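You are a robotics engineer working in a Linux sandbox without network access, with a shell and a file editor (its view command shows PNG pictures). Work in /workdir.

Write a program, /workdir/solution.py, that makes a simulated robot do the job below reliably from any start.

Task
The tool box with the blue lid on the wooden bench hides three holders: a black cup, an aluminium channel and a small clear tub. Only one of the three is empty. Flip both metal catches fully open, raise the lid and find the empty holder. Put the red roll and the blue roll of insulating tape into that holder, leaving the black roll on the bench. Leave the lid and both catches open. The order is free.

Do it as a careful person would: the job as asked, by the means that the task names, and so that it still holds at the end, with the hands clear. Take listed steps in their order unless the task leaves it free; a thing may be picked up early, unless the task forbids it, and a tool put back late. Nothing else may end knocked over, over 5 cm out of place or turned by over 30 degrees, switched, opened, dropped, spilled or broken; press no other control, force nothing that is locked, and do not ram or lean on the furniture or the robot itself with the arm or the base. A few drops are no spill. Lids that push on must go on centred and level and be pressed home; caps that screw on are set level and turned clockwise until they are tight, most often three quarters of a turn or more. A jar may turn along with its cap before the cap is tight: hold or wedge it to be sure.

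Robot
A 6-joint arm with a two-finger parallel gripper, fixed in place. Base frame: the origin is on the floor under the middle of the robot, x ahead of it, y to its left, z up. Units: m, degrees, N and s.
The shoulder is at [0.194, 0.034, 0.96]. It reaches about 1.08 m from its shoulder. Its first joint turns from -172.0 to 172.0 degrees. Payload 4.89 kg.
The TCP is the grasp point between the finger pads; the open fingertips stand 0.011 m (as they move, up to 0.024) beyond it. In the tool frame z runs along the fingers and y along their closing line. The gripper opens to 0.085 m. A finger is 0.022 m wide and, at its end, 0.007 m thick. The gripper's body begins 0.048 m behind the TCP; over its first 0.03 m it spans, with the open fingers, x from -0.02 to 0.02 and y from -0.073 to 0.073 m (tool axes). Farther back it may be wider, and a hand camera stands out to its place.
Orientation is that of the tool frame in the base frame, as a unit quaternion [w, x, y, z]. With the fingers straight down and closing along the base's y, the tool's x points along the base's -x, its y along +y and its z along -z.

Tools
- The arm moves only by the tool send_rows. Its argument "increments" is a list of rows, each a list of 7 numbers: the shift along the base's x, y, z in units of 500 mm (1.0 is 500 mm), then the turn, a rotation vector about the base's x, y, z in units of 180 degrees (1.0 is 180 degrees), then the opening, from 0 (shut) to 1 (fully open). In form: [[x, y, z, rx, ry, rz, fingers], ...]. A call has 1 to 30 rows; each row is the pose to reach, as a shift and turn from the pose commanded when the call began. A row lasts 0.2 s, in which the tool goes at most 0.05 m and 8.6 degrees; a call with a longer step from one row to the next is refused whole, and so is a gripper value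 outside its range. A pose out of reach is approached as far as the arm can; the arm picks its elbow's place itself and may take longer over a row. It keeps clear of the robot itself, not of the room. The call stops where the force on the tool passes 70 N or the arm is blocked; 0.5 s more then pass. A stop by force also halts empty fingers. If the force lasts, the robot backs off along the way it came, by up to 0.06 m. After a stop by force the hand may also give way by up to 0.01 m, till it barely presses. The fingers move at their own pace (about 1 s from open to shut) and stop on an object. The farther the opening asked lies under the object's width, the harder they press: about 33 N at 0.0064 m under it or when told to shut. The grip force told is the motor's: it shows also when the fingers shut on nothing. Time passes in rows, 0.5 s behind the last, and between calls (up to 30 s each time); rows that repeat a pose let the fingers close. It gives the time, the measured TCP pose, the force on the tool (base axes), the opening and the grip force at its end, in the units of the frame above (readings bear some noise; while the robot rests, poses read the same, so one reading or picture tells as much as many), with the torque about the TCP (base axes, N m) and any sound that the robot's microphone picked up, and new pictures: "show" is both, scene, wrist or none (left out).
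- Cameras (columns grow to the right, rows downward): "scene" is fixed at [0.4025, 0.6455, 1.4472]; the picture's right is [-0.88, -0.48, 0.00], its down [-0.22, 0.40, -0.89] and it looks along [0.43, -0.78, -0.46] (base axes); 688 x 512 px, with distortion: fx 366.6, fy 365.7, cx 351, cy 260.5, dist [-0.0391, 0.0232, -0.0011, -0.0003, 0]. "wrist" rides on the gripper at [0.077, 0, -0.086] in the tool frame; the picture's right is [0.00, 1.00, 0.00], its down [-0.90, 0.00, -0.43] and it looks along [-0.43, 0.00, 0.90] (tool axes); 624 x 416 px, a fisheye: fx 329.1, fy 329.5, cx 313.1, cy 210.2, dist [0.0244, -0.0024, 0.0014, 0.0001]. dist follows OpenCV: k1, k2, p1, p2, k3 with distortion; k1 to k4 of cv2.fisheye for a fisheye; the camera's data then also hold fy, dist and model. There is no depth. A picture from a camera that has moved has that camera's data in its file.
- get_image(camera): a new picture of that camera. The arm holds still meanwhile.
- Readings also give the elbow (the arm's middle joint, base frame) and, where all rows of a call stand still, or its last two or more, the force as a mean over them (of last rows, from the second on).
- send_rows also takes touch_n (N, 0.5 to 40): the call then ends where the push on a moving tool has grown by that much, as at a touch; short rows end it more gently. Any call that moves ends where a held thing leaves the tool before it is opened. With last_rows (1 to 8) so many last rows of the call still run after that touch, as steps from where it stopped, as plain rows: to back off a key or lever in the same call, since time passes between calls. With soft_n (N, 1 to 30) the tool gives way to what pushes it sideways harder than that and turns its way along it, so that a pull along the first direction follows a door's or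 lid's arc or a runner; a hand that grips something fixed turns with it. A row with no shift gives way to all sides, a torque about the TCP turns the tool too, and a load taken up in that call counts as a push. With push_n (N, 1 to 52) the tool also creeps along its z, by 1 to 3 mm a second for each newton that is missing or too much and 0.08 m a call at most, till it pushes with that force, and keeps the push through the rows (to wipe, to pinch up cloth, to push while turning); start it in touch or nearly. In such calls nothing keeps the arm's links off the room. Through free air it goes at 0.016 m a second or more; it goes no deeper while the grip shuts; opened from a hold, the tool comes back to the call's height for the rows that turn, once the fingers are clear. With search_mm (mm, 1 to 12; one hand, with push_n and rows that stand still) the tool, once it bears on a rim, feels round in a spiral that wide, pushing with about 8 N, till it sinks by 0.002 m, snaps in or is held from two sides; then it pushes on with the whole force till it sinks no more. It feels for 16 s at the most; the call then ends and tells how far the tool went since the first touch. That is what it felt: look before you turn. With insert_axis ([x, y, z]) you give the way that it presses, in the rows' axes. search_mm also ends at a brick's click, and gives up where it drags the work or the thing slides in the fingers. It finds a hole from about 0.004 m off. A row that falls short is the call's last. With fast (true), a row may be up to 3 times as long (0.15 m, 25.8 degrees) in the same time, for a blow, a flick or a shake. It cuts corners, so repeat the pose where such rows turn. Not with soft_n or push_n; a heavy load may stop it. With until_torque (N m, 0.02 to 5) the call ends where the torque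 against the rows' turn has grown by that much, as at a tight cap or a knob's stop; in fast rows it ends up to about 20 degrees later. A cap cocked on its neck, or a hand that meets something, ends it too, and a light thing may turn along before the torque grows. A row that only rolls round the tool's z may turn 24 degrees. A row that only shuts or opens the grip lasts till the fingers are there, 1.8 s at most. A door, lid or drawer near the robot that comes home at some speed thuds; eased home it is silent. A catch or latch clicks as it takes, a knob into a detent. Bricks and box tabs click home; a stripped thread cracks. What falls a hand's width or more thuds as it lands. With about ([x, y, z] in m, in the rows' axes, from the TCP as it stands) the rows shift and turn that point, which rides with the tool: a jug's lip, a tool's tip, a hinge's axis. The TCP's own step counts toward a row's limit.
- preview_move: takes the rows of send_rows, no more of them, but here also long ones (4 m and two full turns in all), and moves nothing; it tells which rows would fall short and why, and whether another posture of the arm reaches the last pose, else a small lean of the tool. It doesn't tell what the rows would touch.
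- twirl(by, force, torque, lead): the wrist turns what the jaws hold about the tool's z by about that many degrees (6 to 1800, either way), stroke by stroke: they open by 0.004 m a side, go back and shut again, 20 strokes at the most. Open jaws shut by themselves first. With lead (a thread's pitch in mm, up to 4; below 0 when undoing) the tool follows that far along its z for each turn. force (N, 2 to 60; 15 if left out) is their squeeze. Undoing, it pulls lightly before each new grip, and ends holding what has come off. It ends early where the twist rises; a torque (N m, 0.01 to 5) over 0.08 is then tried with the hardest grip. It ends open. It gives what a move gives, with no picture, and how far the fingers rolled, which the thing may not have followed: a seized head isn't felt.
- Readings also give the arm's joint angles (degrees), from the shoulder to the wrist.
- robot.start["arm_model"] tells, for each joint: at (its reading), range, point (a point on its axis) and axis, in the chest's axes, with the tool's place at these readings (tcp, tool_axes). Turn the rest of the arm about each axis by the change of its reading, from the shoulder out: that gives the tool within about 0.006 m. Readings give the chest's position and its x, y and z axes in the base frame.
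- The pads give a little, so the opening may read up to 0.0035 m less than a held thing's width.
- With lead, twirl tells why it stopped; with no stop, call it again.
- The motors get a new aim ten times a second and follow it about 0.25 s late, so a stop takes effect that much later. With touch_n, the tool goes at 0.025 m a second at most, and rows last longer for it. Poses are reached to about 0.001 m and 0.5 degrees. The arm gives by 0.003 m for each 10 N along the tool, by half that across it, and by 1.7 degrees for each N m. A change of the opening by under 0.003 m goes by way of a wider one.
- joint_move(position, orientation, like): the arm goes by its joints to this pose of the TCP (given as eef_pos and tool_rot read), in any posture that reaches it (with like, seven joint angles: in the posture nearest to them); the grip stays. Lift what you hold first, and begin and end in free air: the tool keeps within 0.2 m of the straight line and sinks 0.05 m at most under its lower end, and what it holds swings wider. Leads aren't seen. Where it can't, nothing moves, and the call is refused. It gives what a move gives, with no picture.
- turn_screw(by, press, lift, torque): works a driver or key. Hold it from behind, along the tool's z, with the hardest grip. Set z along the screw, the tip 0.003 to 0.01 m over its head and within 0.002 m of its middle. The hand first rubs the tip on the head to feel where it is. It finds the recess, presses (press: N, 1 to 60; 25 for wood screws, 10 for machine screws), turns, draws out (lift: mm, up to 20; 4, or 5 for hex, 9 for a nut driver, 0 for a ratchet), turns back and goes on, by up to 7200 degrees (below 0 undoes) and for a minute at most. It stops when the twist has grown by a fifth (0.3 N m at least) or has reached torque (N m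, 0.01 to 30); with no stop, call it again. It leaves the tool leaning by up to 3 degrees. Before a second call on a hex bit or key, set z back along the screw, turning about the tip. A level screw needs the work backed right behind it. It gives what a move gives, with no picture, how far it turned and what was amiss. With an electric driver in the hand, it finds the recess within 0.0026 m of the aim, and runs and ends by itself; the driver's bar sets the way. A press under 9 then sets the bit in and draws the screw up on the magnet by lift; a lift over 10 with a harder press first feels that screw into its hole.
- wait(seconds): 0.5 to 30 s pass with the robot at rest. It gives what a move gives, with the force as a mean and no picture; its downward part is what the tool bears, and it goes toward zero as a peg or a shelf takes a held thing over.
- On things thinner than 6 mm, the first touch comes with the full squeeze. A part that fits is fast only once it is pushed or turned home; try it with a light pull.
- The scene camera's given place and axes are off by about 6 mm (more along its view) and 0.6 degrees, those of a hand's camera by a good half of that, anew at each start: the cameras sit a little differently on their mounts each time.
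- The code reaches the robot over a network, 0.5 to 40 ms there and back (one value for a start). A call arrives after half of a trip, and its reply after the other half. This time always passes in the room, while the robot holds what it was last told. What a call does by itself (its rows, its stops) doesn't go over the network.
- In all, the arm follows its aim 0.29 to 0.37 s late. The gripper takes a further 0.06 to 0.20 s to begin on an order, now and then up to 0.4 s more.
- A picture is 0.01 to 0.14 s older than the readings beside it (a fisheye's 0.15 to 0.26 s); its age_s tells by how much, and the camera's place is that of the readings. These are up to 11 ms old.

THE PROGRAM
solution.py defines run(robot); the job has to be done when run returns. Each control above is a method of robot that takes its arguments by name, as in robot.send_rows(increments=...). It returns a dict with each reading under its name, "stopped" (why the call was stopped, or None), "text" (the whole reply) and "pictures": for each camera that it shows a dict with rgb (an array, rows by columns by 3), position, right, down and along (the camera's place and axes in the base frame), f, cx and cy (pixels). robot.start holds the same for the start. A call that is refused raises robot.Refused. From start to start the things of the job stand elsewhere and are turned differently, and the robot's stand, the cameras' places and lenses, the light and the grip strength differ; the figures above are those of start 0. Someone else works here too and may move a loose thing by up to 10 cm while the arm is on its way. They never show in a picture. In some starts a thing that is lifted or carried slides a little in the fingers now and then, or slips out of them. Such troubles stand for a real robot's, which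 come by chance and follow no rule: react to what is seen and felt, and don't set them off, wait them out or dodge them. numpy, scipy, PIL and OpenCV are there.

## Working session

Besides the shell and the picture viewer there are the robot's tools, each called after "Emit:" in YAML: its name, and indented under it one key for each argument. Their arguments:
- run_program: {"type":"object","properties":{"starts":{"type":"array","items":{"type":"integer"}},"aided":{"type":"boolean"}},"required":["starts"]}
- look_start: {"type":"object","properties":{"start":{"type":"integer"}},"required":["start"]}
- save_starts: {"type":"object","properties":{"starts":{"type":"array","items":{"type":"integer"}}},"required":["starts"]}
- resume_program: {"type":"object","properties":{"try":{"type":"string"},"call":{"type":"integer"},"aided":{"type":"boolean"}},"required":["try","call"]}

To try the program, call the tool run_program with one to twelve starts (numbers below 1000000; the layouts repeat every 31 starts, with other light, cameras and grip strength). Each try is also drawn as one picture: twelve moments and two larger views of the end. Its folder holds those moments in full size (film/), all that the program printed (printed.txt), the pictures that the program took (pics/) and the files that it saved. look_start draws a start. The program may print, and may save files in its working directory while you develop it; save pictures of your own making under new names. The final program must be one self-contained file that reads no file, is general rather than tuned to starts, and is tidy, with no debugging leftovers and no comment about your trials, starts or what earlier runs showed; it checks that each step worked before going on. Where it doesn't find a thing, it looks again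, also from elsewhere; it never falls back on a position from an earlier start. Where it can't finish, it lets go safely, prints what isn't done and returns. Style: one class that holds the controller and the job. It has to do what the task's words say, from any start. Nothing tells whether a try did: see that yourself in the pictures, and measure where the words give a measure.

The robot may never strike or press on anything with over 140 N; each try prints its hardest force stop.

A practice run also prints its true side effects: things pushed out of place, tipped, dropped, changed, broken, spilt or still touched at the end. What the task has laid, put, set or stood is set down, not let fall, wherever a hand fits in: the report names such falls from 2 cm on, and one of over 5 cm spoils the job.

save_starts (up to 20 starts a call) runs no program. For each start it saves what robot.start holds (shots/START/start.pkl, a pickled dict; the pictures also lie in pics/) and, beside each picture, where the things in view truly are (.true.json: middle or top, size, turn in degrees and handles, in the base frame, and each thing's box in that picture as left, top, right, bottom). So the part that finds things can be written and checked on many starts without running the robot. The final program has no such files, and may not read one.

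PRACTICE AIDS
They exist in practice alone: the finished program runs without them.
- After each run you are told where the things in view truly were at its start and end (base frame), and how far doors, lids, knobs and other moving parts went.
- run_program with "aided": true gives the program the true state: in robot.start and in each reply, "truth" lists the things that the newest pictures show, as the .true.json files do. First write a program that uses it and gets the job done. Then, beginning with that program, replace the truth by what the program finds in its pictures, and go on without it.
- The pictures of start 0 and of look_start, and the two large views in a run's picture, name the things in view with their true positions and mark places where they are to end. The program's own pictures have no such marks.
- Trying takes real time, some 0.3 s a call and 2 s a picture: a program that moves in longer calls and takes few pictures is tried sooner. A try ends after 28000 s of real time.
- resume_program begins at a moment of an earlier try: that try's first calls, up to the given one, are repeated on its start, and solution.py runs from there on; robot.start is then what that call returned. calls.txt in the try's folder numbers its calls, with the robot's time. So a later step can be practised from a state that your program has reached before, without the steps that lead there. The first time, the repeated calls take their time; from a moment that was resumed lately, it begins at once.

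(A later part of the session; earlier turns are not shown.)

View /workdir/v/m.png

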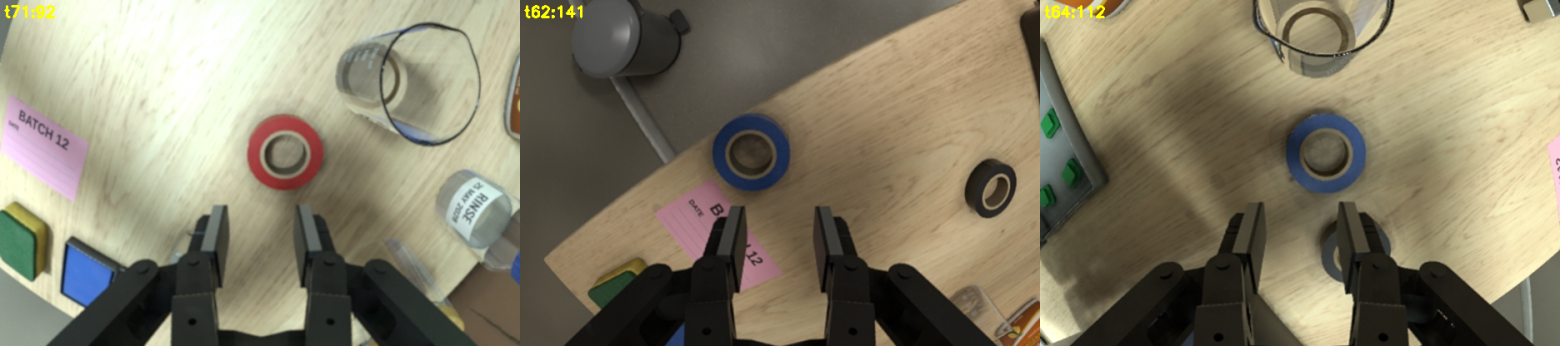

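Emit:
run_program:
  starts: [63,66,67,68,69,70,74,76,77,78,79]

```text
start 63: the program ran to its end; ended at 264 s after 126 calls; force stops 0; side effects: none; picture: runs/014_start63/film.png
truly, at the start (base frame, m): left tool box catch middle [0.489, 0.533, 0.951], turned to 0.0 degrees (shut 0.0, open 100.0); right tool box catch middle [0.632, 0.391, 0.951], turned to 0.0 degrees (shut 0.0, open 100.0); tool box lid middle [0.627, 0.529, 0.986], turned to -0.0 degrees (shut 0.0, open 105.0); insulating tape middle [0.797, 0.333, 0.859], turned -157.0 degrees; insulating tape middle [0.866, 0.215, 0.859], turned 172.0 degrees
truly, at the end (base frame, m): left tool box catch middle [0.474, 0.519, 0.913], turned to 100.0 degrees (shut 0.0, open 100.0); right tool box catch middle [0.617, 0.376, 0.913], turned to 100.0 degrees (shut 0.0, open 100.0); tool box lid middle [0.739, 0.64, 1.024], turned to 105.0 degrees (shut 0.0, open 105.0); insulating tape middle [0.549, 0.61, 0.867], turned -130.0 degrees; spare parts box middle [0.577, 0.584, 0.884], turned -45.0 degrees; insulating tape middle [0.605, 0.556, 0.867], turned -153.0 degrees; tool box middle [0.629, 0.531, 0.896], turned -45.0 degrees; fifty millimetre setting block middle [0.718, 0.492, 0.883], turned -45.0 degrees; sorting cup middle [0.718, 0.492, 0.886], turned -45.0 degrees; blue plastic cap middle [0.664, 0.432, 0.861], turned -45.0 degrees; aluminium channel middle [0.664, 0.431, 0.86], turned -45.0 degrees
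truly, parts that move: left tool box catch turns from 0 (shut) to 100 (open) degrees: 0 at the start, 0 to 100 on the way, 100 at the end; right tool box catch turns from 0 (shut) to 100 (open) degrees: 0 at the start, 0 to 100 on the way, 100 at the end; tool box lid turns from 0 (shut) to 105 (open) degrees: -0 at the start, -0 to 105 on the way, 105 at the end; spray cleaner trigger turns from 0 (shut) to 20 (open) degrees: -0 at the start, -0 to -0 on the way, -0 at the end; left side bench drawer slides from 0 (shut) to 415 (open) mm: 0 at the start, 0 to 0 on the way, 0 at the end; bench scale tare button slides from 0 (shut) to 2 (open) mm: -0 at the start, -0 to -0 on the way, -0 at the end; right side bench drawer slides from 0 (shut) to 415 (open) mm: 0 at the start, 0 to 0 on the way, 0 at the end
Both rolls lie in the tub; the lid and both catches are open.

start 66: the program ran to its end; ended at 264 s after 127 calls; force stops 0; side effects: none; picture: runs/014_start66/film.png
truly, at the start (base frame, m): left tool box catch middle [0.454, 0.498, 0.951], turned to 0.0 degrees (shut 0.0, open 100.0); right tool box catch middle [0.597, 0.355, 0.951], turned to 0.0 degrees (shut 0.0, open 100.0); tool box lid middle [0.592, 0.493, 0.986], turned to -0.0 degrees (shut 0.0, open 105.0); insulating tape middle [0.755, 0.232, 0.859], turned 39.0 degrees; insulating tape middle [0.821, 0.142, 0.859], turned -136.0 degrees
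truly, at the end (base frame, m): left tool box catch middle [0.439, 0.483, 0.913], turned to 100.0 degrees (shut 0.0, open 100.0); right tool box catch middle [0.581, 0.34, 0.913], turned to 100.0 degrees (shut 0.0, open 100.0); tool box lid middle [0.703, 0.605, 1.024], turned to 105.0 degrees (shut 0.0, open 105.0); insulating tape middle [0.568, 0.52, 0.867], turned 64.0 degrees; spare parts box middle [0.541, 0.548, 0.884], turned -45.0 degrees; insulating tape middle [0.512, 0.573, 0.867], turned -89.0 degrees; tool box middle [0.594, 0.495, 0.896], turned -45.0 degrees; fifty millimetre setting block middle [0.682, 0.456, 0.883], turned -45.0 degrees; sorting cup middle [0.682, 0.456, 0.886], turned -45.0 degrees; blue plastic cap middle [0.629, 0.396, 0.861], turned -45.0 degrees; aluminium channel middle [0.628, 0.396, 0.86], turned -45.0 degrees
truly, parts that move: left tool box catch turns from 0 (shut) to 100 (open) degrees: 0 at the start, 0 to 100 on the way, 100 at the end; right tool box catch turns from 0 (shut) to 100 (open) degrees: 0 at the start, 0 to 100 on the way, 100 at the end; tool box lid turns from 0 (shut) to 105 (open) degrees: -0 at the start, -0 to 105 on the way, 105 at the end; spray cleaner trigger turns from 0 (shut) to 20 (open) degrees: -0 at the start, -0 to -0 on the way, -0 at the end; left side bench drawer slides from 0 (shut) to 415 (open) mm: 0 at the start, 0 to 0 on the way, 0 at the end; bench scale tare button slides from 0 (shut) to 2 (open) mm: -0 at the start, -0 to -0 on the way, -0 at the end; right side bench drawer slides from 0 (shut) to 415 (open) mm: 0 at the start, 0 to 0 on the way, 0 at the end
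Both rolls lie in the tub; the lid and both catches are open.

start 67: the program ran to its end; ended at 258 s after 124 calls; force stops 0; side effects: none; picture: runs/014_start67/film.png
truly, at the start (base frame, m): left tool box catch middle [0.454, 0.568, 0.951], turned to 0.0 degrees (shut 0.0, open 100.0); right tool box catch middle [0.597, 0.426, 0.951], turned to 0.0 degrees (shut 0.0, open 100.0); tool box lid middle [0.592, 0.564, 0.986], turned to -0.0 degrees (shut 0.0, open 105.0); insulating tape middle [0.802, 0.28, 0.859], turned 163.0 degrees; insulating tape middle [0.95, 0.274, 0.859], turned -38.0 degrees
truly, at the end (base frame, m): left tool box catch middle [0.439, 0.554, 0.913], turned to 100.0 degrees (shut 0.0, open 100.0); right tool box catch middle [0.582, 0.411, 0.913], turned to 100.0 degrees (shut 0.0, open 100.0); tool box lid middle [0.704, 0.676, 1.024], turned to 105.0 degrees (shut 0.0, open 105.0); insulating tape middle [0.518, 0.643, 0.867], turned -171.0 degrees; spare parts box middle [0.543, 0.617, 0.884], turned -45.0 degrees; insulating tape middle [0.57, 0.59, 0.867], turned -22.0 degrees; tool box middle [0.594, 0.566, 0.896], turned -45.0 degrees; fifty millimetre setting block middle [0.683, 0.527, 0.883], turned -45.0 degrees; sorting cup middle [0.683, 0.527, 0.886], turned -45.0 degrees; blue plastic cap middle [0.63, 0.467, 0.861], turned -45.0 degrees; aluminium channel middle [0.629, 0.467, 0.86], turned -45.0 degrees; insulating tape middle [0.841, 0.417, 0.859], turned -45.0 degrees
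truly, parts that move: left tool box catch turns from 0 (shut) to 100 (open) degrees: 0 at the start, 0 to 100 on the way, 100 at the end; right tool box catch turns from 0 (shut) to 100 (open) degrees: 0 at the start, 0 to 100 on the way, 100 at the end; tool box lid turns from 0 (shut) to 105 (open) degrees: -0 at the start, -0 to 105 on the way, 105 at the end; spray cleaner trigger turns from 0 (shut) to 20 (open) degrees: -0 at the start, -0 to -0 on the way, -0 at the end; left side bench drawer slides from 0 (shut) to 415 (open) mm: 0 at the start, 0 to 0 on the way, 0 at the end; bench scale tare button slides from 0 (shut) to 2 (open) mm: -0 at the start, -0 to -0 on the way, -0 at the end; right side bench drawer slides from 0 (shut) to 415 (open) mm: 0 at the start, 0 to 0 on the way, 0 at the end
Both rolls lie in the tub; the lid and both catches are open.

start 68: the program ran to its end; ended at 243 s after 122 calls; force stops 0; side effects: none; picture: runs/014_start68/film.png
truly, at the start (base frame, m): left tool box catch middle [0.454, 0.498, 0.951], turned to 0.0 degrees (shut 0.0, open 100.0); right tool box catch middle [0.597, 0.355, 0.951], turned to 0.0 degrees (shut 0.0, open 100.0); tool box lid middle [0.592, 0.493, 0.986], turned to -0.0 degrees (shut 0.0, open 105.0); insulating tape middle [0.812, 0.166, 0.859], turned -43.0 degrees; insulating tape middle [0.912, 0.296, 0.859], turned 17.0 degrees
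truly, at the end (base frame, m): left tool box catch middle [0.439, 0.483, 0.913], turned to 100.0 degrees (shut 0.0, open 100.0); right tool box catch middle [0.581, 0.34, 0.913], turned to 100.0 degrees (shut 0.0, open 100.0); tool box lid middle [0.703, 0.605, 1.024], turned to 105.0 degrees (shut 0.0, open 105.0); insulating tape middle [0.566, 0.524, 0.867], turned -8.0 degrees; spare parts box middle [0.539, 0.55, 0.884], turned -45.0 degrees; insulating tape middle [0.512, 0.578, 0.867], turned 30.0 degrees; tool box middle [0.593, 0.495, 0.896], turned -45.0 degrees; fifty millimetre setting block middle [0.682, 0.456, 0.883], turned -45.0 degrees; sorting cup middle [0.682, 0.456, 0.886], turned -45.0 degrees; blue plastic cap middle [0.629, 0.396, 0.861], turned -45.0 degrees; aluminium channel middle [0.628, 0.395, 0.86], turned -45.0 degrees
truly, parts that move: left tool box catch turns from 0 (shut) to 100 (open) degrees: 0 at the start, 0 to 100 on the way, 100 at the end; right tool box catch turns from 0 (shut) to 100 (open) degrees: 0 at the start, 0 to 100 on the way, 100 at the end; tool box lid turns from 0 (shut) to 105 (open) degrees: -0 at the start, -0 to 105 on the way, 105 at the end; spray cleaner trigger turns from 0 (shut) to 20 (open) degrees: -0 at the start, -0 to -0 on the way, -0 at the end; left side bench drawer slides from 0 (shut) to 415 (open) mm: 0 at the start, 0 to 0 on the way, 0 at the end; bench scale tare button slides from 0 (shut) to 2 (open) mm: -0 at the start, -0 to -0 on the way, -0 at the end; right side bench drawer slides from 0 (shut) to 415 (open) mm: 0 at the start, 0 to 0 on the way, 0 at the end
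Both rolls lie in the tub; the lid and both catches are open.

start 69: the program ran to its end; ended at 270 s after 126 calls; force stops 0; side effects: none; picture: runs/014_start69/film.png
truly, at the start (base frame, m): left tool box catch middle [0.489, 0.533, 0.951], turned to 0.0 degrees (shut 0.0, open 100.0); right tool box catch middle [0.632, 0.39, 0.951], turned to 0.0 degrees (shut 0.0, open 100.0); tool box lid middle [0.627, 0.528, 0.986], turned to -0.0 degrees (shut 0.0, open 105.0); insulating tape middle [0.783, 0.332, 0.859], turned 46.0 degrees; insulating tape middle [0.83, 0.218, 0.859], turned 106.0 degrees
truly, at the end (base frame, m): left tool box catch middle [0.475, 0.519, 0.913], turned to 100.0 degrees (shut 0.0, open 100.0); right tool box catch middle [0.617, 0.376, 0.913], turned to 100.0 degrees (shut 0.0, open 100.0); tool box lid middle [0.74, 0.64, 1.024], turned to 105.0 degrees (shut 0.0, open 105.0); insulating tape middle [0.55, 0.607, 0.867], turned 75.0 degrees; spare parts box middle [0.578, 0.582, 0.884], turned -45.0 degrees; insulating tape middle [0.605, 0.554, 0.867], turned 139.0 degrees; tool box middle [0.63, 0.531, 0.896], turned -45.0 degrees; fifty millimetre setting block middle [0.718, 0.491, 0.883], turned -45.0 degrees; sorting cup middle [0.718, 0.491, 0.886], turned -45.0 degrees; blue plastic cap middle [0.664, 0.431, 0.861], turned -45.0 degrees; aluminium channel middle [0.664, 0.431, 0.86], turned -45.0 degrees
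truly, parts that move: left tool box catch turns from 0 (shut) to 100 (open) degrees: 0 at the start, 0 to 100 on the way, 100 at the end; right tool box catch turns from 0 (shut) to 100 (open) degrees: 0 at the start, 0 to 100 on the way, 100 at the end; tool box lid turns from 0 (shut) to 105 (open) degrees: -0 at the start, -0 to 105 on the way, 105 at the end; spray cleaner trigger turns from 0 (shut) to 20 (open) degrees: -0 at the start, -0 to -0 on the way, -0 at the end; left side bench drawer slides from 0 (shut) to 415 (open) mm: 0 at the start, 0 to 0 on the way, 0 at the end; bench scale tare button slides from 0 (shut) to 2 (open) mm: -0 at the start, -0 to -0 on the way, -0 at the end; right side bench drawer slides from 0 (shut) to 415 (open) mm: 0 at the start, 0 to 0 on the way, 0 at the end
Both rolls lie in the tub; the lid and both catches are open.

start 70: the program ran to its end; ended at 251 s after 122 calls; force stops 0; side effects: none; picture: runs/014_start70/film.png
truly, at the start (base frame, m): left tool box catch middle [0.489, 0.533, 0.951], turned to 0.0 degrees (shut 0.0, open 100.0); right tool box catch middle [0.632, 0.391, 0.951], turned to 0.0 degrees (shut 0.0, open 100.0); tool box lid middle [0.627, 0.529, 0.986], turned to -0.0 degrees (shut 0.0, open 105.0); insulating tape middle [0.8, 0.314, 0.859], turned -155.0 degrees; insulating tape middle [0.856, 0.223, 0.859], turned 142.0 degrees
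truly, at the end (base frame, m): left tool box catch middle [0.474, 0.518, 0.913], turned to 100.0 degrees (shut 0.0, open 100.0); right tool box catch middle [0.617, 0.376, 0.913], turned to 100.0 degrees (shut 0.0, open 100.0); tool box lid middle [0.739, 0.64, 1.024], turned to 105.0 degrees (shut 0.0, open 105.0); insulating tape middle [0.647, 0.547, 0.867], turned 158.0 degrees; spare parts box middle [0.623, 0.574, 0.884], turned -46.0 degrees; insulating tape middle [0.595, 0.602, 0.867], turned 178.0 degrees; tool box middle [0.629, 0.531, 0.896], turned -45.0 degrees; fifty millimetre setting block middle [0.718, 0.492, 0.883], turned -45.0 degrees; sorting cup middle [0.718, 0.492, 0.886], turned -45.0 degrees; blue plastic cap middle [0.664, 0.431, 0.861], turned -45.0 degrees; aluminium channel middle [0.664, 0.431, 0.86], turned -45.0 degrees
truly, parts that move: left tool box catch turns from 0 (shut) to 100 (open) degrees: 0 at the start, 0 to 100 on the way, 100 at the end; right tool box catch turns from 0 (shut) to 100 (open) degrees: 0 at the start, 0 to 100 on the way, 100 at the end; tool box lid turns from 0 (shut) to 105 (open) degrees: -0 at the start, -0 to 105 on the way, 105 at the end; spray cleaner trigger turns from 0 (shut) to 20 (open) degrees: -0 at the start, -0 to -0 on the way, -0 at the end; left side bench drawer slides from 0 (shut) to 415 (open) mm: 0 at the start, 0 to 0 on the way, 0 at the end; bench scale tare button slides from 0 (shut) to 2 (open) mm: -0 at the start, -0 to -0 on the way, -0 at the end; right side bench drawer slides from 0 (shut) to 415 (open) mm: 0 at the start, 0 to 0 on the way, 0 at the end
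Both rolls lie in the tub; the lid and both catches are open.

start 74: the program ran to its end; ended at 248 s after 122 calls; force stops 0; side effects: none; picture: runs/014_start74/film.png
truly, at the start (base frame, m): left tool box catch middle [0.419, 0.533, 0.951], turned to 0.0 degrees (shut 0.0, open 100.0); right tool box catch middle [0.561, 0.39, 0.951], turned to 0.0 degrees (shut 0.0, open 100.0); tool box lid middle [0.557, 0.528, 0.986], turned to -0.0 degrees (shut 0.0, open 105.0); insulating tape middle [0.916, 0.216, 0.859], turned 2.0 degrees; insulating tape middle [0.827, 0.169, 0.859], turned -150.0 degrees
truly, at the end (base frame, m): left tool box catch middle [0.405, 0.518, 0.913], turned to 100.0 degrees (shut 0.0, open 100.0); right tool box catch middle [0.548, 0.376, 0.913], turned to 100.0 degrees (shut 0.0, open 100.0); tool box lid middle [0.669, 0.641, 1.024], turned to 105.0 degrees (shut 0.0, open 105.0); insulating tape middle [0.484, 0.608, 0.867], turned 37.0 degrees; spare parts box middle [0.51, 0.581, 0.884], turned -45.0 degrees; insulating tape middle [0.539, 0.555, 0.867], turned -112.0 degrees; tool box middle [0.559, 0.531, 0.896], turned -45.0 degrees; fifty millimetre setting block middle [0.648, 0.492, 0.883], turned -45.0 degrees; sorting cup middle [0.648, 0.492, 0.886], turned -45.0 degrees; blue plastic cap middle [0.595, 0.432, 0.861], turned -45.0 degrees; aluminium channel middle [0.594, 0.431, 0.86], turned -45.0 degrees; insulating tape middle [0.806, 0.382, 0.859], turned -45.0 degrees
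truly, parts that move: left tool box catch turns from 0 (shut) to 100 (open) degrees: 0 at the start, 0 to 100 on the way, 100 at the end; right tool box catch turns from 0 (shut) to 100 (open) degrees: 0 at the start, 0 to 100 on the way, 100 at the end; tool box lid turns from 0 (shut) to 105 (open) degrees: -0 at the start, -0 to 105 on the way, 105 at the end; spray cleaner trigger turns from 0 (shut) to 20 (open) degrees: -0 at the start, -0 to -0 on the way, -0 at the end; right side bench drawer slides from 0 (shut) to 415 (open) mm: 0 at the start, 0 to 0 on the way, 0 at the end; left side bench drawer slides from 0 (shut) to 415 (open) mm: 0 at the start, 0 to 0 on the way, 0 at the end; bench scale tare button slides from 0 (shut) to 2 (open) mm: -0 at the start, -0 to -0 on the way, -0 at the end
Both rolls lie in the tub; the lid and both catches are open.

start 76: the program ran to its end; ended at 271 s after 141 calls; force stops 0; side effects: none; picture: runs/014_start76/film.png
truly, at the start (base frame, m): left tool box catch middle [0.419, 0.533, 0.951], turned to 0.0 degrees (shut 0.0, open 100.0); right tool box catch middle [0.561, 0.391, 0.951], turned to 0.0 degrees (shut 0.0, open 100.0); tool box lid middle [0.557, 0.529, 0.986], turned to -0.0 degrees (shut 0.0, open 105.0); insulating tape middle [0.797, 0.166, 0.859], turned -144.0 degrees; insulating tape middle [0.902, 0.261, 0.859], turned 97.0 degrees
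truly, at the end (base frame, m): left tool box catch middle [0.404, 0.518, 0.913], turned to 100.0 degrees (shut 0.0, open 100.0); right tool box catch middle [0.546, 0.376, 0.913], turned to 100.0 degrees (shut 0.0, open 100.0); tool box lid middle [0.668, 0.64, 1.024], turned to 105.0 degrees (shut 0.0, open 105.0); insulating tape middle [0.531, 0.558, 0.867], turned -109.0 degrees; spare parts box middle [0.505, 0.584, 0.884], turned -45.0 degrees; insulating tape middle [0.477, 0.612, 0.867], turned 123.0 degrees; tool box middle [0.558, 0.531, 0.896], turned -45.0 degrees; fifty millimetre setting block middle [0.647, 0.492, 0.883], turned -45.0 degrees; sorting cup middle [0.647, 0.492, 0.886], turned -45.0 degrees; blue plastic cap middle [0.593, 0.431, 0.861], turned -45.0 degrees; aluminium channel middle [0.593, 0.431, 0.86], turned -45.0 degrees; insulating tape middle [0.806, 0.382, 0.859], turned -45.0 degrees
truly, parts that move: left tool box catch turns from 0 (shut) to 100 (open) degrees: 0 at the start, 0 to 100 on the way, 100 at the end; right tool box catch turns from 0 (shut) to 100 (open) degrees: 0 at the start, 0 to 100 on the way, 100 at the end; tool box lid turns from 0 (shut) to 105 (open) degrees: -0 at the start, -0 to 105 on the way, 105 at the end; spray cleaner trigger turns from 0 (shut) to 20 (open) degrees: -0 at the start, -0 to -0 on the way, -0 at the end; right side bench drawer slides from 0 (shut) to 415 (open) mm: 0 at the start, 0 to 0 on the way, 0 at the end; left side bench drawer slides from 0 (shut) to 415 (open) mm: 0 at the start, 0 to 0 on the way, 0 at the end; bench scale tare button slides from 0 (shut) to 2 (open) mm: -0 at the start, -0 to -0 on the way, -0 at the end
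Trying to put the red roll into the tub: the fingers met something on their way down.
Both rolls lie in the tub; the lid and both catches are open.

start 77: the program ran to its end; ended at 253 s after 124 calls; force stops 0; side effects: none; picture: runs/014_start77/film.png
truly, at the start (base frame, m): left tool box catch middle [0.419, 0.533, 0.951], turned to 0.0 degrees (shut 0.0, open 100.0); right tool box catch middle [0.561, 0.391, 0.951], turned to 0.0 degrees (shut 0.0, open 100.0); tool box lid middle [0.557, 0.529, 0.986], turned to -0.0 degrees (shut 0.0, open 105.0); insulating tape middle [0.737, 0.24, 0.859], turned -173.0 degrees; insulating tape middle [0.911, 0.27, 0.859], turned -148.0 degrees
truly, at the end (base frame, m): left tool box catch middle [0.404, 0.519, 0.913], turned to 100.0 degrees (shut 0.0, open 100.0); right tool box catch middle [0.546, 0.376, 0.913], turned to 100.0 degrees (shut 0.0, open 100.0); tool box lid middle [0.668, 0.64, 1.024], turned to 105.0 degrees (shut 0.0, open 105.0); insulating tape middle [0.479, 0.61, 0.867], turned -146.0 degrees; spare parts box middle [0.506, 0.583, 0.884], turned -45.0 degrees; insulating tape middle [0.534, 0.557, 0.867], turned -127.0 degrees; tool box middle [0.558, 0.531, 0.896], turned -45.0 degrees; fifty millimetre setting block middle [0.647, 0.492, 0.883], turned -45.0 degrees; sorting cup middle [0.647, 0.492, 0.886], turned -45.0 degrees; blue plastic cap middle [0.593, 0.431, 0.861], turned -45.0 degrees; aluminium channel middle [0.593, 0.431, 0.86], turned -45.0 degrees
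truly, parts that move: left tool box catch turns from 0 (shut) to 100 (open) degrees: 0 at the start, 0 to 100 on the way, 100 at the end; right tool box catch turns from 0 (shut) to 100 (open) degrees: 0 at the start, 0 to 100 on the way, 100 at the end; tool box lid turns from 0 (shut) to 105 (open) degrees: -0 at the start, -0 to 105 on the way, 105 at the end; spray cleaner trigger turns from 0 (shut) to 20 (open) degrees: -0 at the start, -0 to -0 on the way, -0 at the end; right side bench drawer slides from 0 (shut) to 415 (open) mm: 0 at the start, 0 to 0 on the way, 0 at the end; left side bench drawer slides from 0 (shut) to 415 (open) mm: 0 at the start, 0 to 0 on the way, 0 at the end; bench scale tare button slides from 0 (shut) to 2 (open) mm: -0 at the start, -0 to -0 on the way, -0 at the end
Both rolls lie in the tub; the lid and both catches are open.

start 78: the program ran to its end; ended at 249 s after 124 calls; force stops 0; side effects: none; picture: runs/014_start78/film.png
truly, at the start (base frame, m): left tool box catch middle [0.454, 0.569, 0.951], turned to 0.0 degrees (shut 0.0, open 100.0); right tool box catch middle [0.597, 0.426, 0.951], turned to 0.0 degrees (shut 0.0, open 100.0); tool box lid middle [0.592, 0.564, 0.986], turned to -0.0 degrees (shut 0.0, open 105.0); insulating tape middle [0.735, 0.299, 0.859], turned -123.0 degrees; insulating tape middle [0.863, 0.279, 0.859], turned 119.0 degrees
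truly, at the end (base frame, m): left tool box catch middle [0.439, 0.554, 0.913], turned to 100.0 degrees (shut 0.0, open 100.0); right tool box catch middle [0.581, 0.411, 0.913], turned to 100.0 degrees (shut 0.0, open 100.0); tool box lid middle [0.704, 0.676, 1.024], turned to 105.0 degrees (shut 0.0, open 105.0); insulating tape middle [0.514, 0.642, 0.867], turned -94.0 degrees; spare parts box middle [0.541, 0.619, 0.884], turned -45.0 degrees; insulating tape middle [0.567, 0.593, 0.867], turned 134.0 degrees; tool box middle [0.594, 0.566, 0.896], turned -45.0 degrees; fifty millimetre setting block middle [0.682, 0.527, 0.883], turned -45.0 degrees; sorting cup middle [0.682, 0.527, 0.886], turned -45.0 degrees; blue plastic cap middle [0.629, 0.467, 0.861], turned -45.0 degrees; aluminium channel middle [0.629, 0.467, 0.86], turned -45.0 degrees
truly, parts that move: left tool box catch turns from 0 (shut) to 100 (open) degrees: 0 at the start, 0 to 100 on the way, 100 at the end; right tool box catch turns from 0 (shut) to 100 (open) degrees: 0 at the start, 0 to 100 on the way, 100 at the end; tool box lid turns from 0 (shut) to 105 (open) degrees: -0 at the start, -0 to 105 on the way, 105 at the end; bench scale tare button slides from 0 (shut) to 2 (open) mm: -0 at the start, -0 to -0 on the way, -0 at the end; spray cleaner trigger turns from 0 (shut) to 20 (open) degrees: -0 at the start, -0 to -0 on the way, -0 at the end; left side bench drawer slides from 0 (shut) to 415 (open) mm: 0 at the start, 0 to 0 on the way, 0 at the end; right side bench drawer slides from 0 (shut) to 415 (open) mm: 0 at the start, 0 to 0 on the way, 0 at the end
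Both rolls lie in the tub; the lid and both catches are open.

start 79: the program ran to its end; ended at 307 s after 163 calls; force stops 0; side effects: none; picture: runs/014_start79/film.png
truly, at the start (base frame, m): left tool box catch middle [0.419, 0.533, 0.951], turned to 0.0 degrees (shut 0.0, open 100.0); right tool box catch middle [0.561, 0.39, 0.951], turned to 0.0 degrees (shut 0.0, open 100.0); tool box lid middle [0.557, 0.528, 0.986], turned to -0.0 degrees (shut 0.0, open 105.0); insulating tape middle [0.938, 0.274, 0.859], turned -145.0 degrees; insulating tape middle [0.876, 0.2, 0.859], turned 57.0 degrees
truly, at the end (base frame, m): left tool box catch middle [0.404, 0.518, 0.913], turned to 100.0 degrees (shut 0.0, open 100.0); right tool box catch middle [0.546, 0.375, 0.913], turned to 100.0 degrees (shut 0.0, open 100.0); tool box lid middle [0.668, 0.64, 1.024], turned to 105.0 degrees (shut 0.0, open 105.0); insulating tape middle [0.529, 0.561, 0.867], turned -140.0 degrees; spare parts box middle [0.503, 0.586, 0.884], turned -45.0 degrees; insulating tape middle [0.476, 0.614, 0.867], turned 93.0 degrees; tool box middle [0.558, 0.53, 0.896], turned -45.0 degrees; fifty millimetre setting block middle [0.647, 0.491, 0.883], turned -45.0 degrees; sorting cup middle [0.647, 0.491, 0.886], turned -45.0 degrees; blue plastic cap middle [0.594, 0.431, 0.861], turned -45.0 degrees; aluminium channel middle [0.593, 0.43, 0.86], turned -45.0 degrees
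truly, parts that move: left tool box catch turns from 0 (shut) to 100 (open) degrees: 0 at the start, 0 to 100 on the way, 100 at the end; right tool box catch turns from 0 (shut) to 100 (open) degrees: 0 at the start, 0 to 100 on the way, 100 at the end; tool box lid turns from 0 (shut) to 105 (open) degrees: -0 at the start, -0 to 105 on the way, 105 at the end; bench scale tare button slides from 0 (shut) to 2 (open) mm: -0 at the start, -0 to -0 on the way, -0 at the end; spray cleaner trigger turns from 0 (shut) to 20 (open) degrees: -0 at the start, -0 to -0 on the way, -0 at the end; left side bench drawer slides from 0 (shut) to 415 (open) mm: 0 at the start, 0 to 0 on the way, 0 at the end
Trying to put the red roll into the tub: the fingers did not close on the roll.
Trying to put the blue roll into the tub: the roll slipped out of the fingers.
Both rolls lie in the tub; the lid and both catches are open.
```

```bash
cd /workdir && sed -n '/find_empty/,$p' runs/014_start70/log.txt | grep -v image | cut -c1-130 | grep -E '=|>' ; echo; sed -n '/> pick/,$p' runs/014_start79/log.txt | grep -v image | cut -c1-150 | sed -n '28,75p'; python dev/rec.py 014_start70:76,78,96,104,112,122
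```

```text
> find_empty_holder []
  = fit_outline [[0.6279, 0.5285, 0.7819], 0.741] 
  = fit_outline [[0.6229, 0.5724, 0.7715], 0.8007] 
> stow ['red']
> make_handy ['red']
  = plan {'gap': 0.017, 'axis': [0.0872, 0.0, -0.9962], 'pos': [0.8434, 0.2036, 0.8786], 'room': 0.0489} 
  = plan {'gap': 0.017, 'axis': [0.0872, 0.0, -0.9962], 'end': 1, 'spin': 2.9846, 'pos': [0.8599, 0.2003, 0.8786], 'room': 0.0428}
> pick ['red', {'gap': 0.017, 'axis': [0.0872, 0.0, -0.9962], 'end': 1, 'spin': 2.9846, 'pos': [0.8599, 0.2003, 0.8786], 'room': 0
  = fit_outline [[0.6236, 0.5724, 0.7727], 0.8515] 
> set_down [[0.6119, 0.5826, 0.8866]]
  = fit_outline [[0.6279, 0.5287, 0.7841], 0.7224] 
  = fit_outline [[0.6229, 0.5723, 0.77], 0.8002] 
  = in_tub [0.5959, 0.5977, 0.8672] 
> stow ['blue']
> make_handy ['blue']
  = plan {'gap': 0.017, 'axis': [0.0872, 0.0, -0.9962], 'pos': [0.8206, 0.3167, 0.8786], 'room': 0.0212} 
  = plan {'gap': 0.017, 'axis': [0.2079, 0.0, -0.9781], 'end': -1.0, 'spin': 2.9705, 'pos': [0.777, 0.3091, 0.8795], 'room': 0.029
> pick ['blue', {'gap': 0.017, 'axis': [0.2079, 0.0, -0.9781], 'end': -1.0, 'spin': 2.9705, 'pos': [0.777, 0.3091, 0.8795], 'room'
  = fit_outline [[0.6233, 0.5723, 0.767], 0.8945] 
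> set_down [[0.631, 0.5592, 0.8875]]
  = fit_outline [[0.6279, 0.5289, 0.7835], 0.7237] 
  = fit_outline [[0.622, 0.5731, 0.7714], 0.8016] 
  = in_tub [0.6465, 0.5455, 0.8672] 
> finish []
  = fit_outline [[0.6279, 0.5289, 0.7835], 0.7198] 
  = fit_outline [[0.6218, 0.5729, 0.7728], 0.8058] 
  = shows_open . 
  = in_tub [0.5938, 0.6001, 0.8672] 
  = in_tub [0.6463, 0.5453, 0.8672] 

    109 t211 7 rows  [-0.1495, -0.4153, 0.1303] F [-0.8, 0.5, 0.2] gap 0.0852 q 64.7 169.3 
    110 t213 3 rows  [-0.1494, -0.4154, 0.1302] F [0.4, 0.3, 0.1] gap 0.034 q 64.7 169.3 
    112 t214 4 rows  [-0.1468, -0.4169, 0.0672] F [0.6, -1.5, -0.2] gap 0.034 q 69.2 169.4 
    113 t217 10 rows T3 [-0.143, -0.4192, 0.0293] F [0.4, 0.1, 0.2] gap 0.034 q 70.5 169.4 
    114 t219 3 rows  [-0.1432, -0.4192, 0.0292] F [0.6, 0.5, 0.9] gap 0.0169 q 70.5 169.4 
    115 t224 23 rows  [-0.0902, 0.0904, 0.147] F [1.0, -0.1, 0.2] gap 0.0169 q 71.9 170.9 
  = fit_outline [[0.5048, 0.5852, 0.7739], 0.7129] 
    117 t226 3 rows  [-0.089, 0.0906, 0.1075] F [0.6, 0.2, 0.0] gap 0.0169 q 75.2 171.0 
> set_down [[0.495, 0.5967, 0.8871]]
    118 t230 21 rows T3 [-0.0896, 0.0902, 0.0412] F [-0.4, 0.0, 0.4] gap 0.0169 q 79.9 170.9 ["stopped in row 19: the force on the tool changed by as 
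    119 t232 3 rows  [-0.0896, 0.0902, 0.0414] F [0.4, 0.1, 0.4] gap 0.0224 q 79.9 170.9 
    120 t233 6 rows  [-0.0935, 0.0904, 0.0814] F [-0.3, -1.3, 0.4] gap 0.0224 q 78.2 170.9 
    121 t235 4 rows  [-0.0995, 0.0901, 0.1508] F [0.2, -0.4, 0.6] gap 0.0224 q 73.6 170.9 
    122 t237 3 rows  [-0.0995, 0.0901, 0.1507] F [0.4, 0.3, -0.1] gap 0.0851 q 73.6 170.9 
    123 t239 9 rows  [-0.1495, -0.0059, 0.3411] F [-0.4, 0.6, -0.3] gap 0.0851 q 79.0 165.0 
  = fit_outline [[0.5578, 0.5311, 0.7817], 0.7283] 
  = fit_outline [[0.5052, 0.5848, 0.7849], 0.7938] 
  = in_tub [0.4789, 0.6128, 0.8675] 
> stow ['blue']
> make_handy ['blue']
  = plan {'gap': 0.017, 'axis': [0.2079, 0.0, -0.9781], 'pos': [0.9288, 0.2557, 0.8798], 'room': 0.0877} 
  = plan {'gap': 0.017, 'axis': [0.2079, 0.0, -0.9781], 'end': -1.0, 'spin': 2.9843, 'pos': [0.924, 0.2935, 0.8798], 'room': 0.0624} 
> pick ['blue', {'gap': 0.017, 'axis': [0.2079, 0.0, -0.9781], 'end': -1.0, 'spin': 2.9843, 'pos': [0.924, 0.2935, 0.8798], 'room': 0.0624}]
    125 t244 13 rows  [-0.0187, -0.4226, 0.1291] F [-0.7, 0.0, -0.2] gap 0.0851 q 38.8 159.4 
    126 t246 3 rows  [-0.0187, -0.4225, 0.1292] F [0.4, 0.0, 0.3] gap 0.0343 q 38.8 159.4 
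    128 t248 4 rows  [-0.0067, -0.4235, 0.0682] F [0.2, 0.2, -0.3] gap 0.0343 q 41.0 159.8 
    129 t250 10 rows T3 [0.0004, -0.4269, 0.03] F [-0.5, 0.9, -0.3] gap 0.0343 q 41.0 159.9 
    130 t252 3 rows  [0.0003, -0.4268, 0.0302] F [0.2, -0.1, 0.3] gap 0.0176 q 41.0 159.9 
    131 t255 22 rows  [-0.1106, -0.2695, 0.12] F [0.1, 0.1, 1.1] gap 0.0 q 78.8 144.6 ['stopped in row 11: the held thing left the tool; the commanded
! stow RuntimeError('the roll slipped out of the fingers')
> recover []
    132 t256 4 rows  [-0.1277, -0.2694, 0.1961] F [-0.8, -0.5, -0.3] gap 0.0 q 74.9 143.9 
    133 t259 3 rows  [-0.1277, -0.2694, 0.1961] F [-0.2, 0.0, 0.8] gap 0.0851 q 74.9 143.9 
    134 t262 11 rows  [-0.151, -0.0063, 0.3415] F [-0.1, -0.3, -0.1] gap 0.0851 q 79.5 165.0 
  = fit_outline [[0.5576, 0.5316, 0.7839], 0.7327] 
  = fit_outline [[0.5048, 0.5854, 0.7863], 0.7948] 
> stow ['blue']
> make_handy ['blue']
> find_roll ['blue']
    136 t264 7 rows  [-0.1448, -0.2101, 0.3152] F [0.6, 0.3, -0.2] gap 0.0851 q 73.3 164.8 
    138 t266 6 rows  [-0.2195, -0.1811, 0.3053] F [0.5, -0.3, -0.4] gap 0.0851 q 100.3 165.6 
    140 t268 5 rows  [-0.2729, -0.2673, 0.305] F [-0.4, 0.2, 0.0] gap 0.0851 q 107.0 164.6 
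    142 t270 6 rows  [-0.2357, -0.3415, 0.3119] F [0.8, -0.2, -1.1] gap 0.0851 q 84.8 164.9 
    144 t272 5 rows  [-0.1518, -0.3073, 0.3187] F [-0.1, 0.1, -0.4] gap 0.0851 q 62.2 165.2 
  = flat_roll [[0.8479, 0.2961, 0.8595], [0.0, 0.0, 1.0]] 
  = map_clutter None 3217
  = plan {'gap': 0.017, 'axis': [0.0872, 0.0, -0.9962], 'pos': [0.8408, 0.2752, 0.8789], 'room': 0.0302} 
  = plan {'gap': 0.017, 'axis': [0.0872, 0.0, -0.9962], 'end': -1.0, 'spin': 2.9842, 'pos': [0.8282, 0.3059, 0.8789], 'room': 0.0232} 
```

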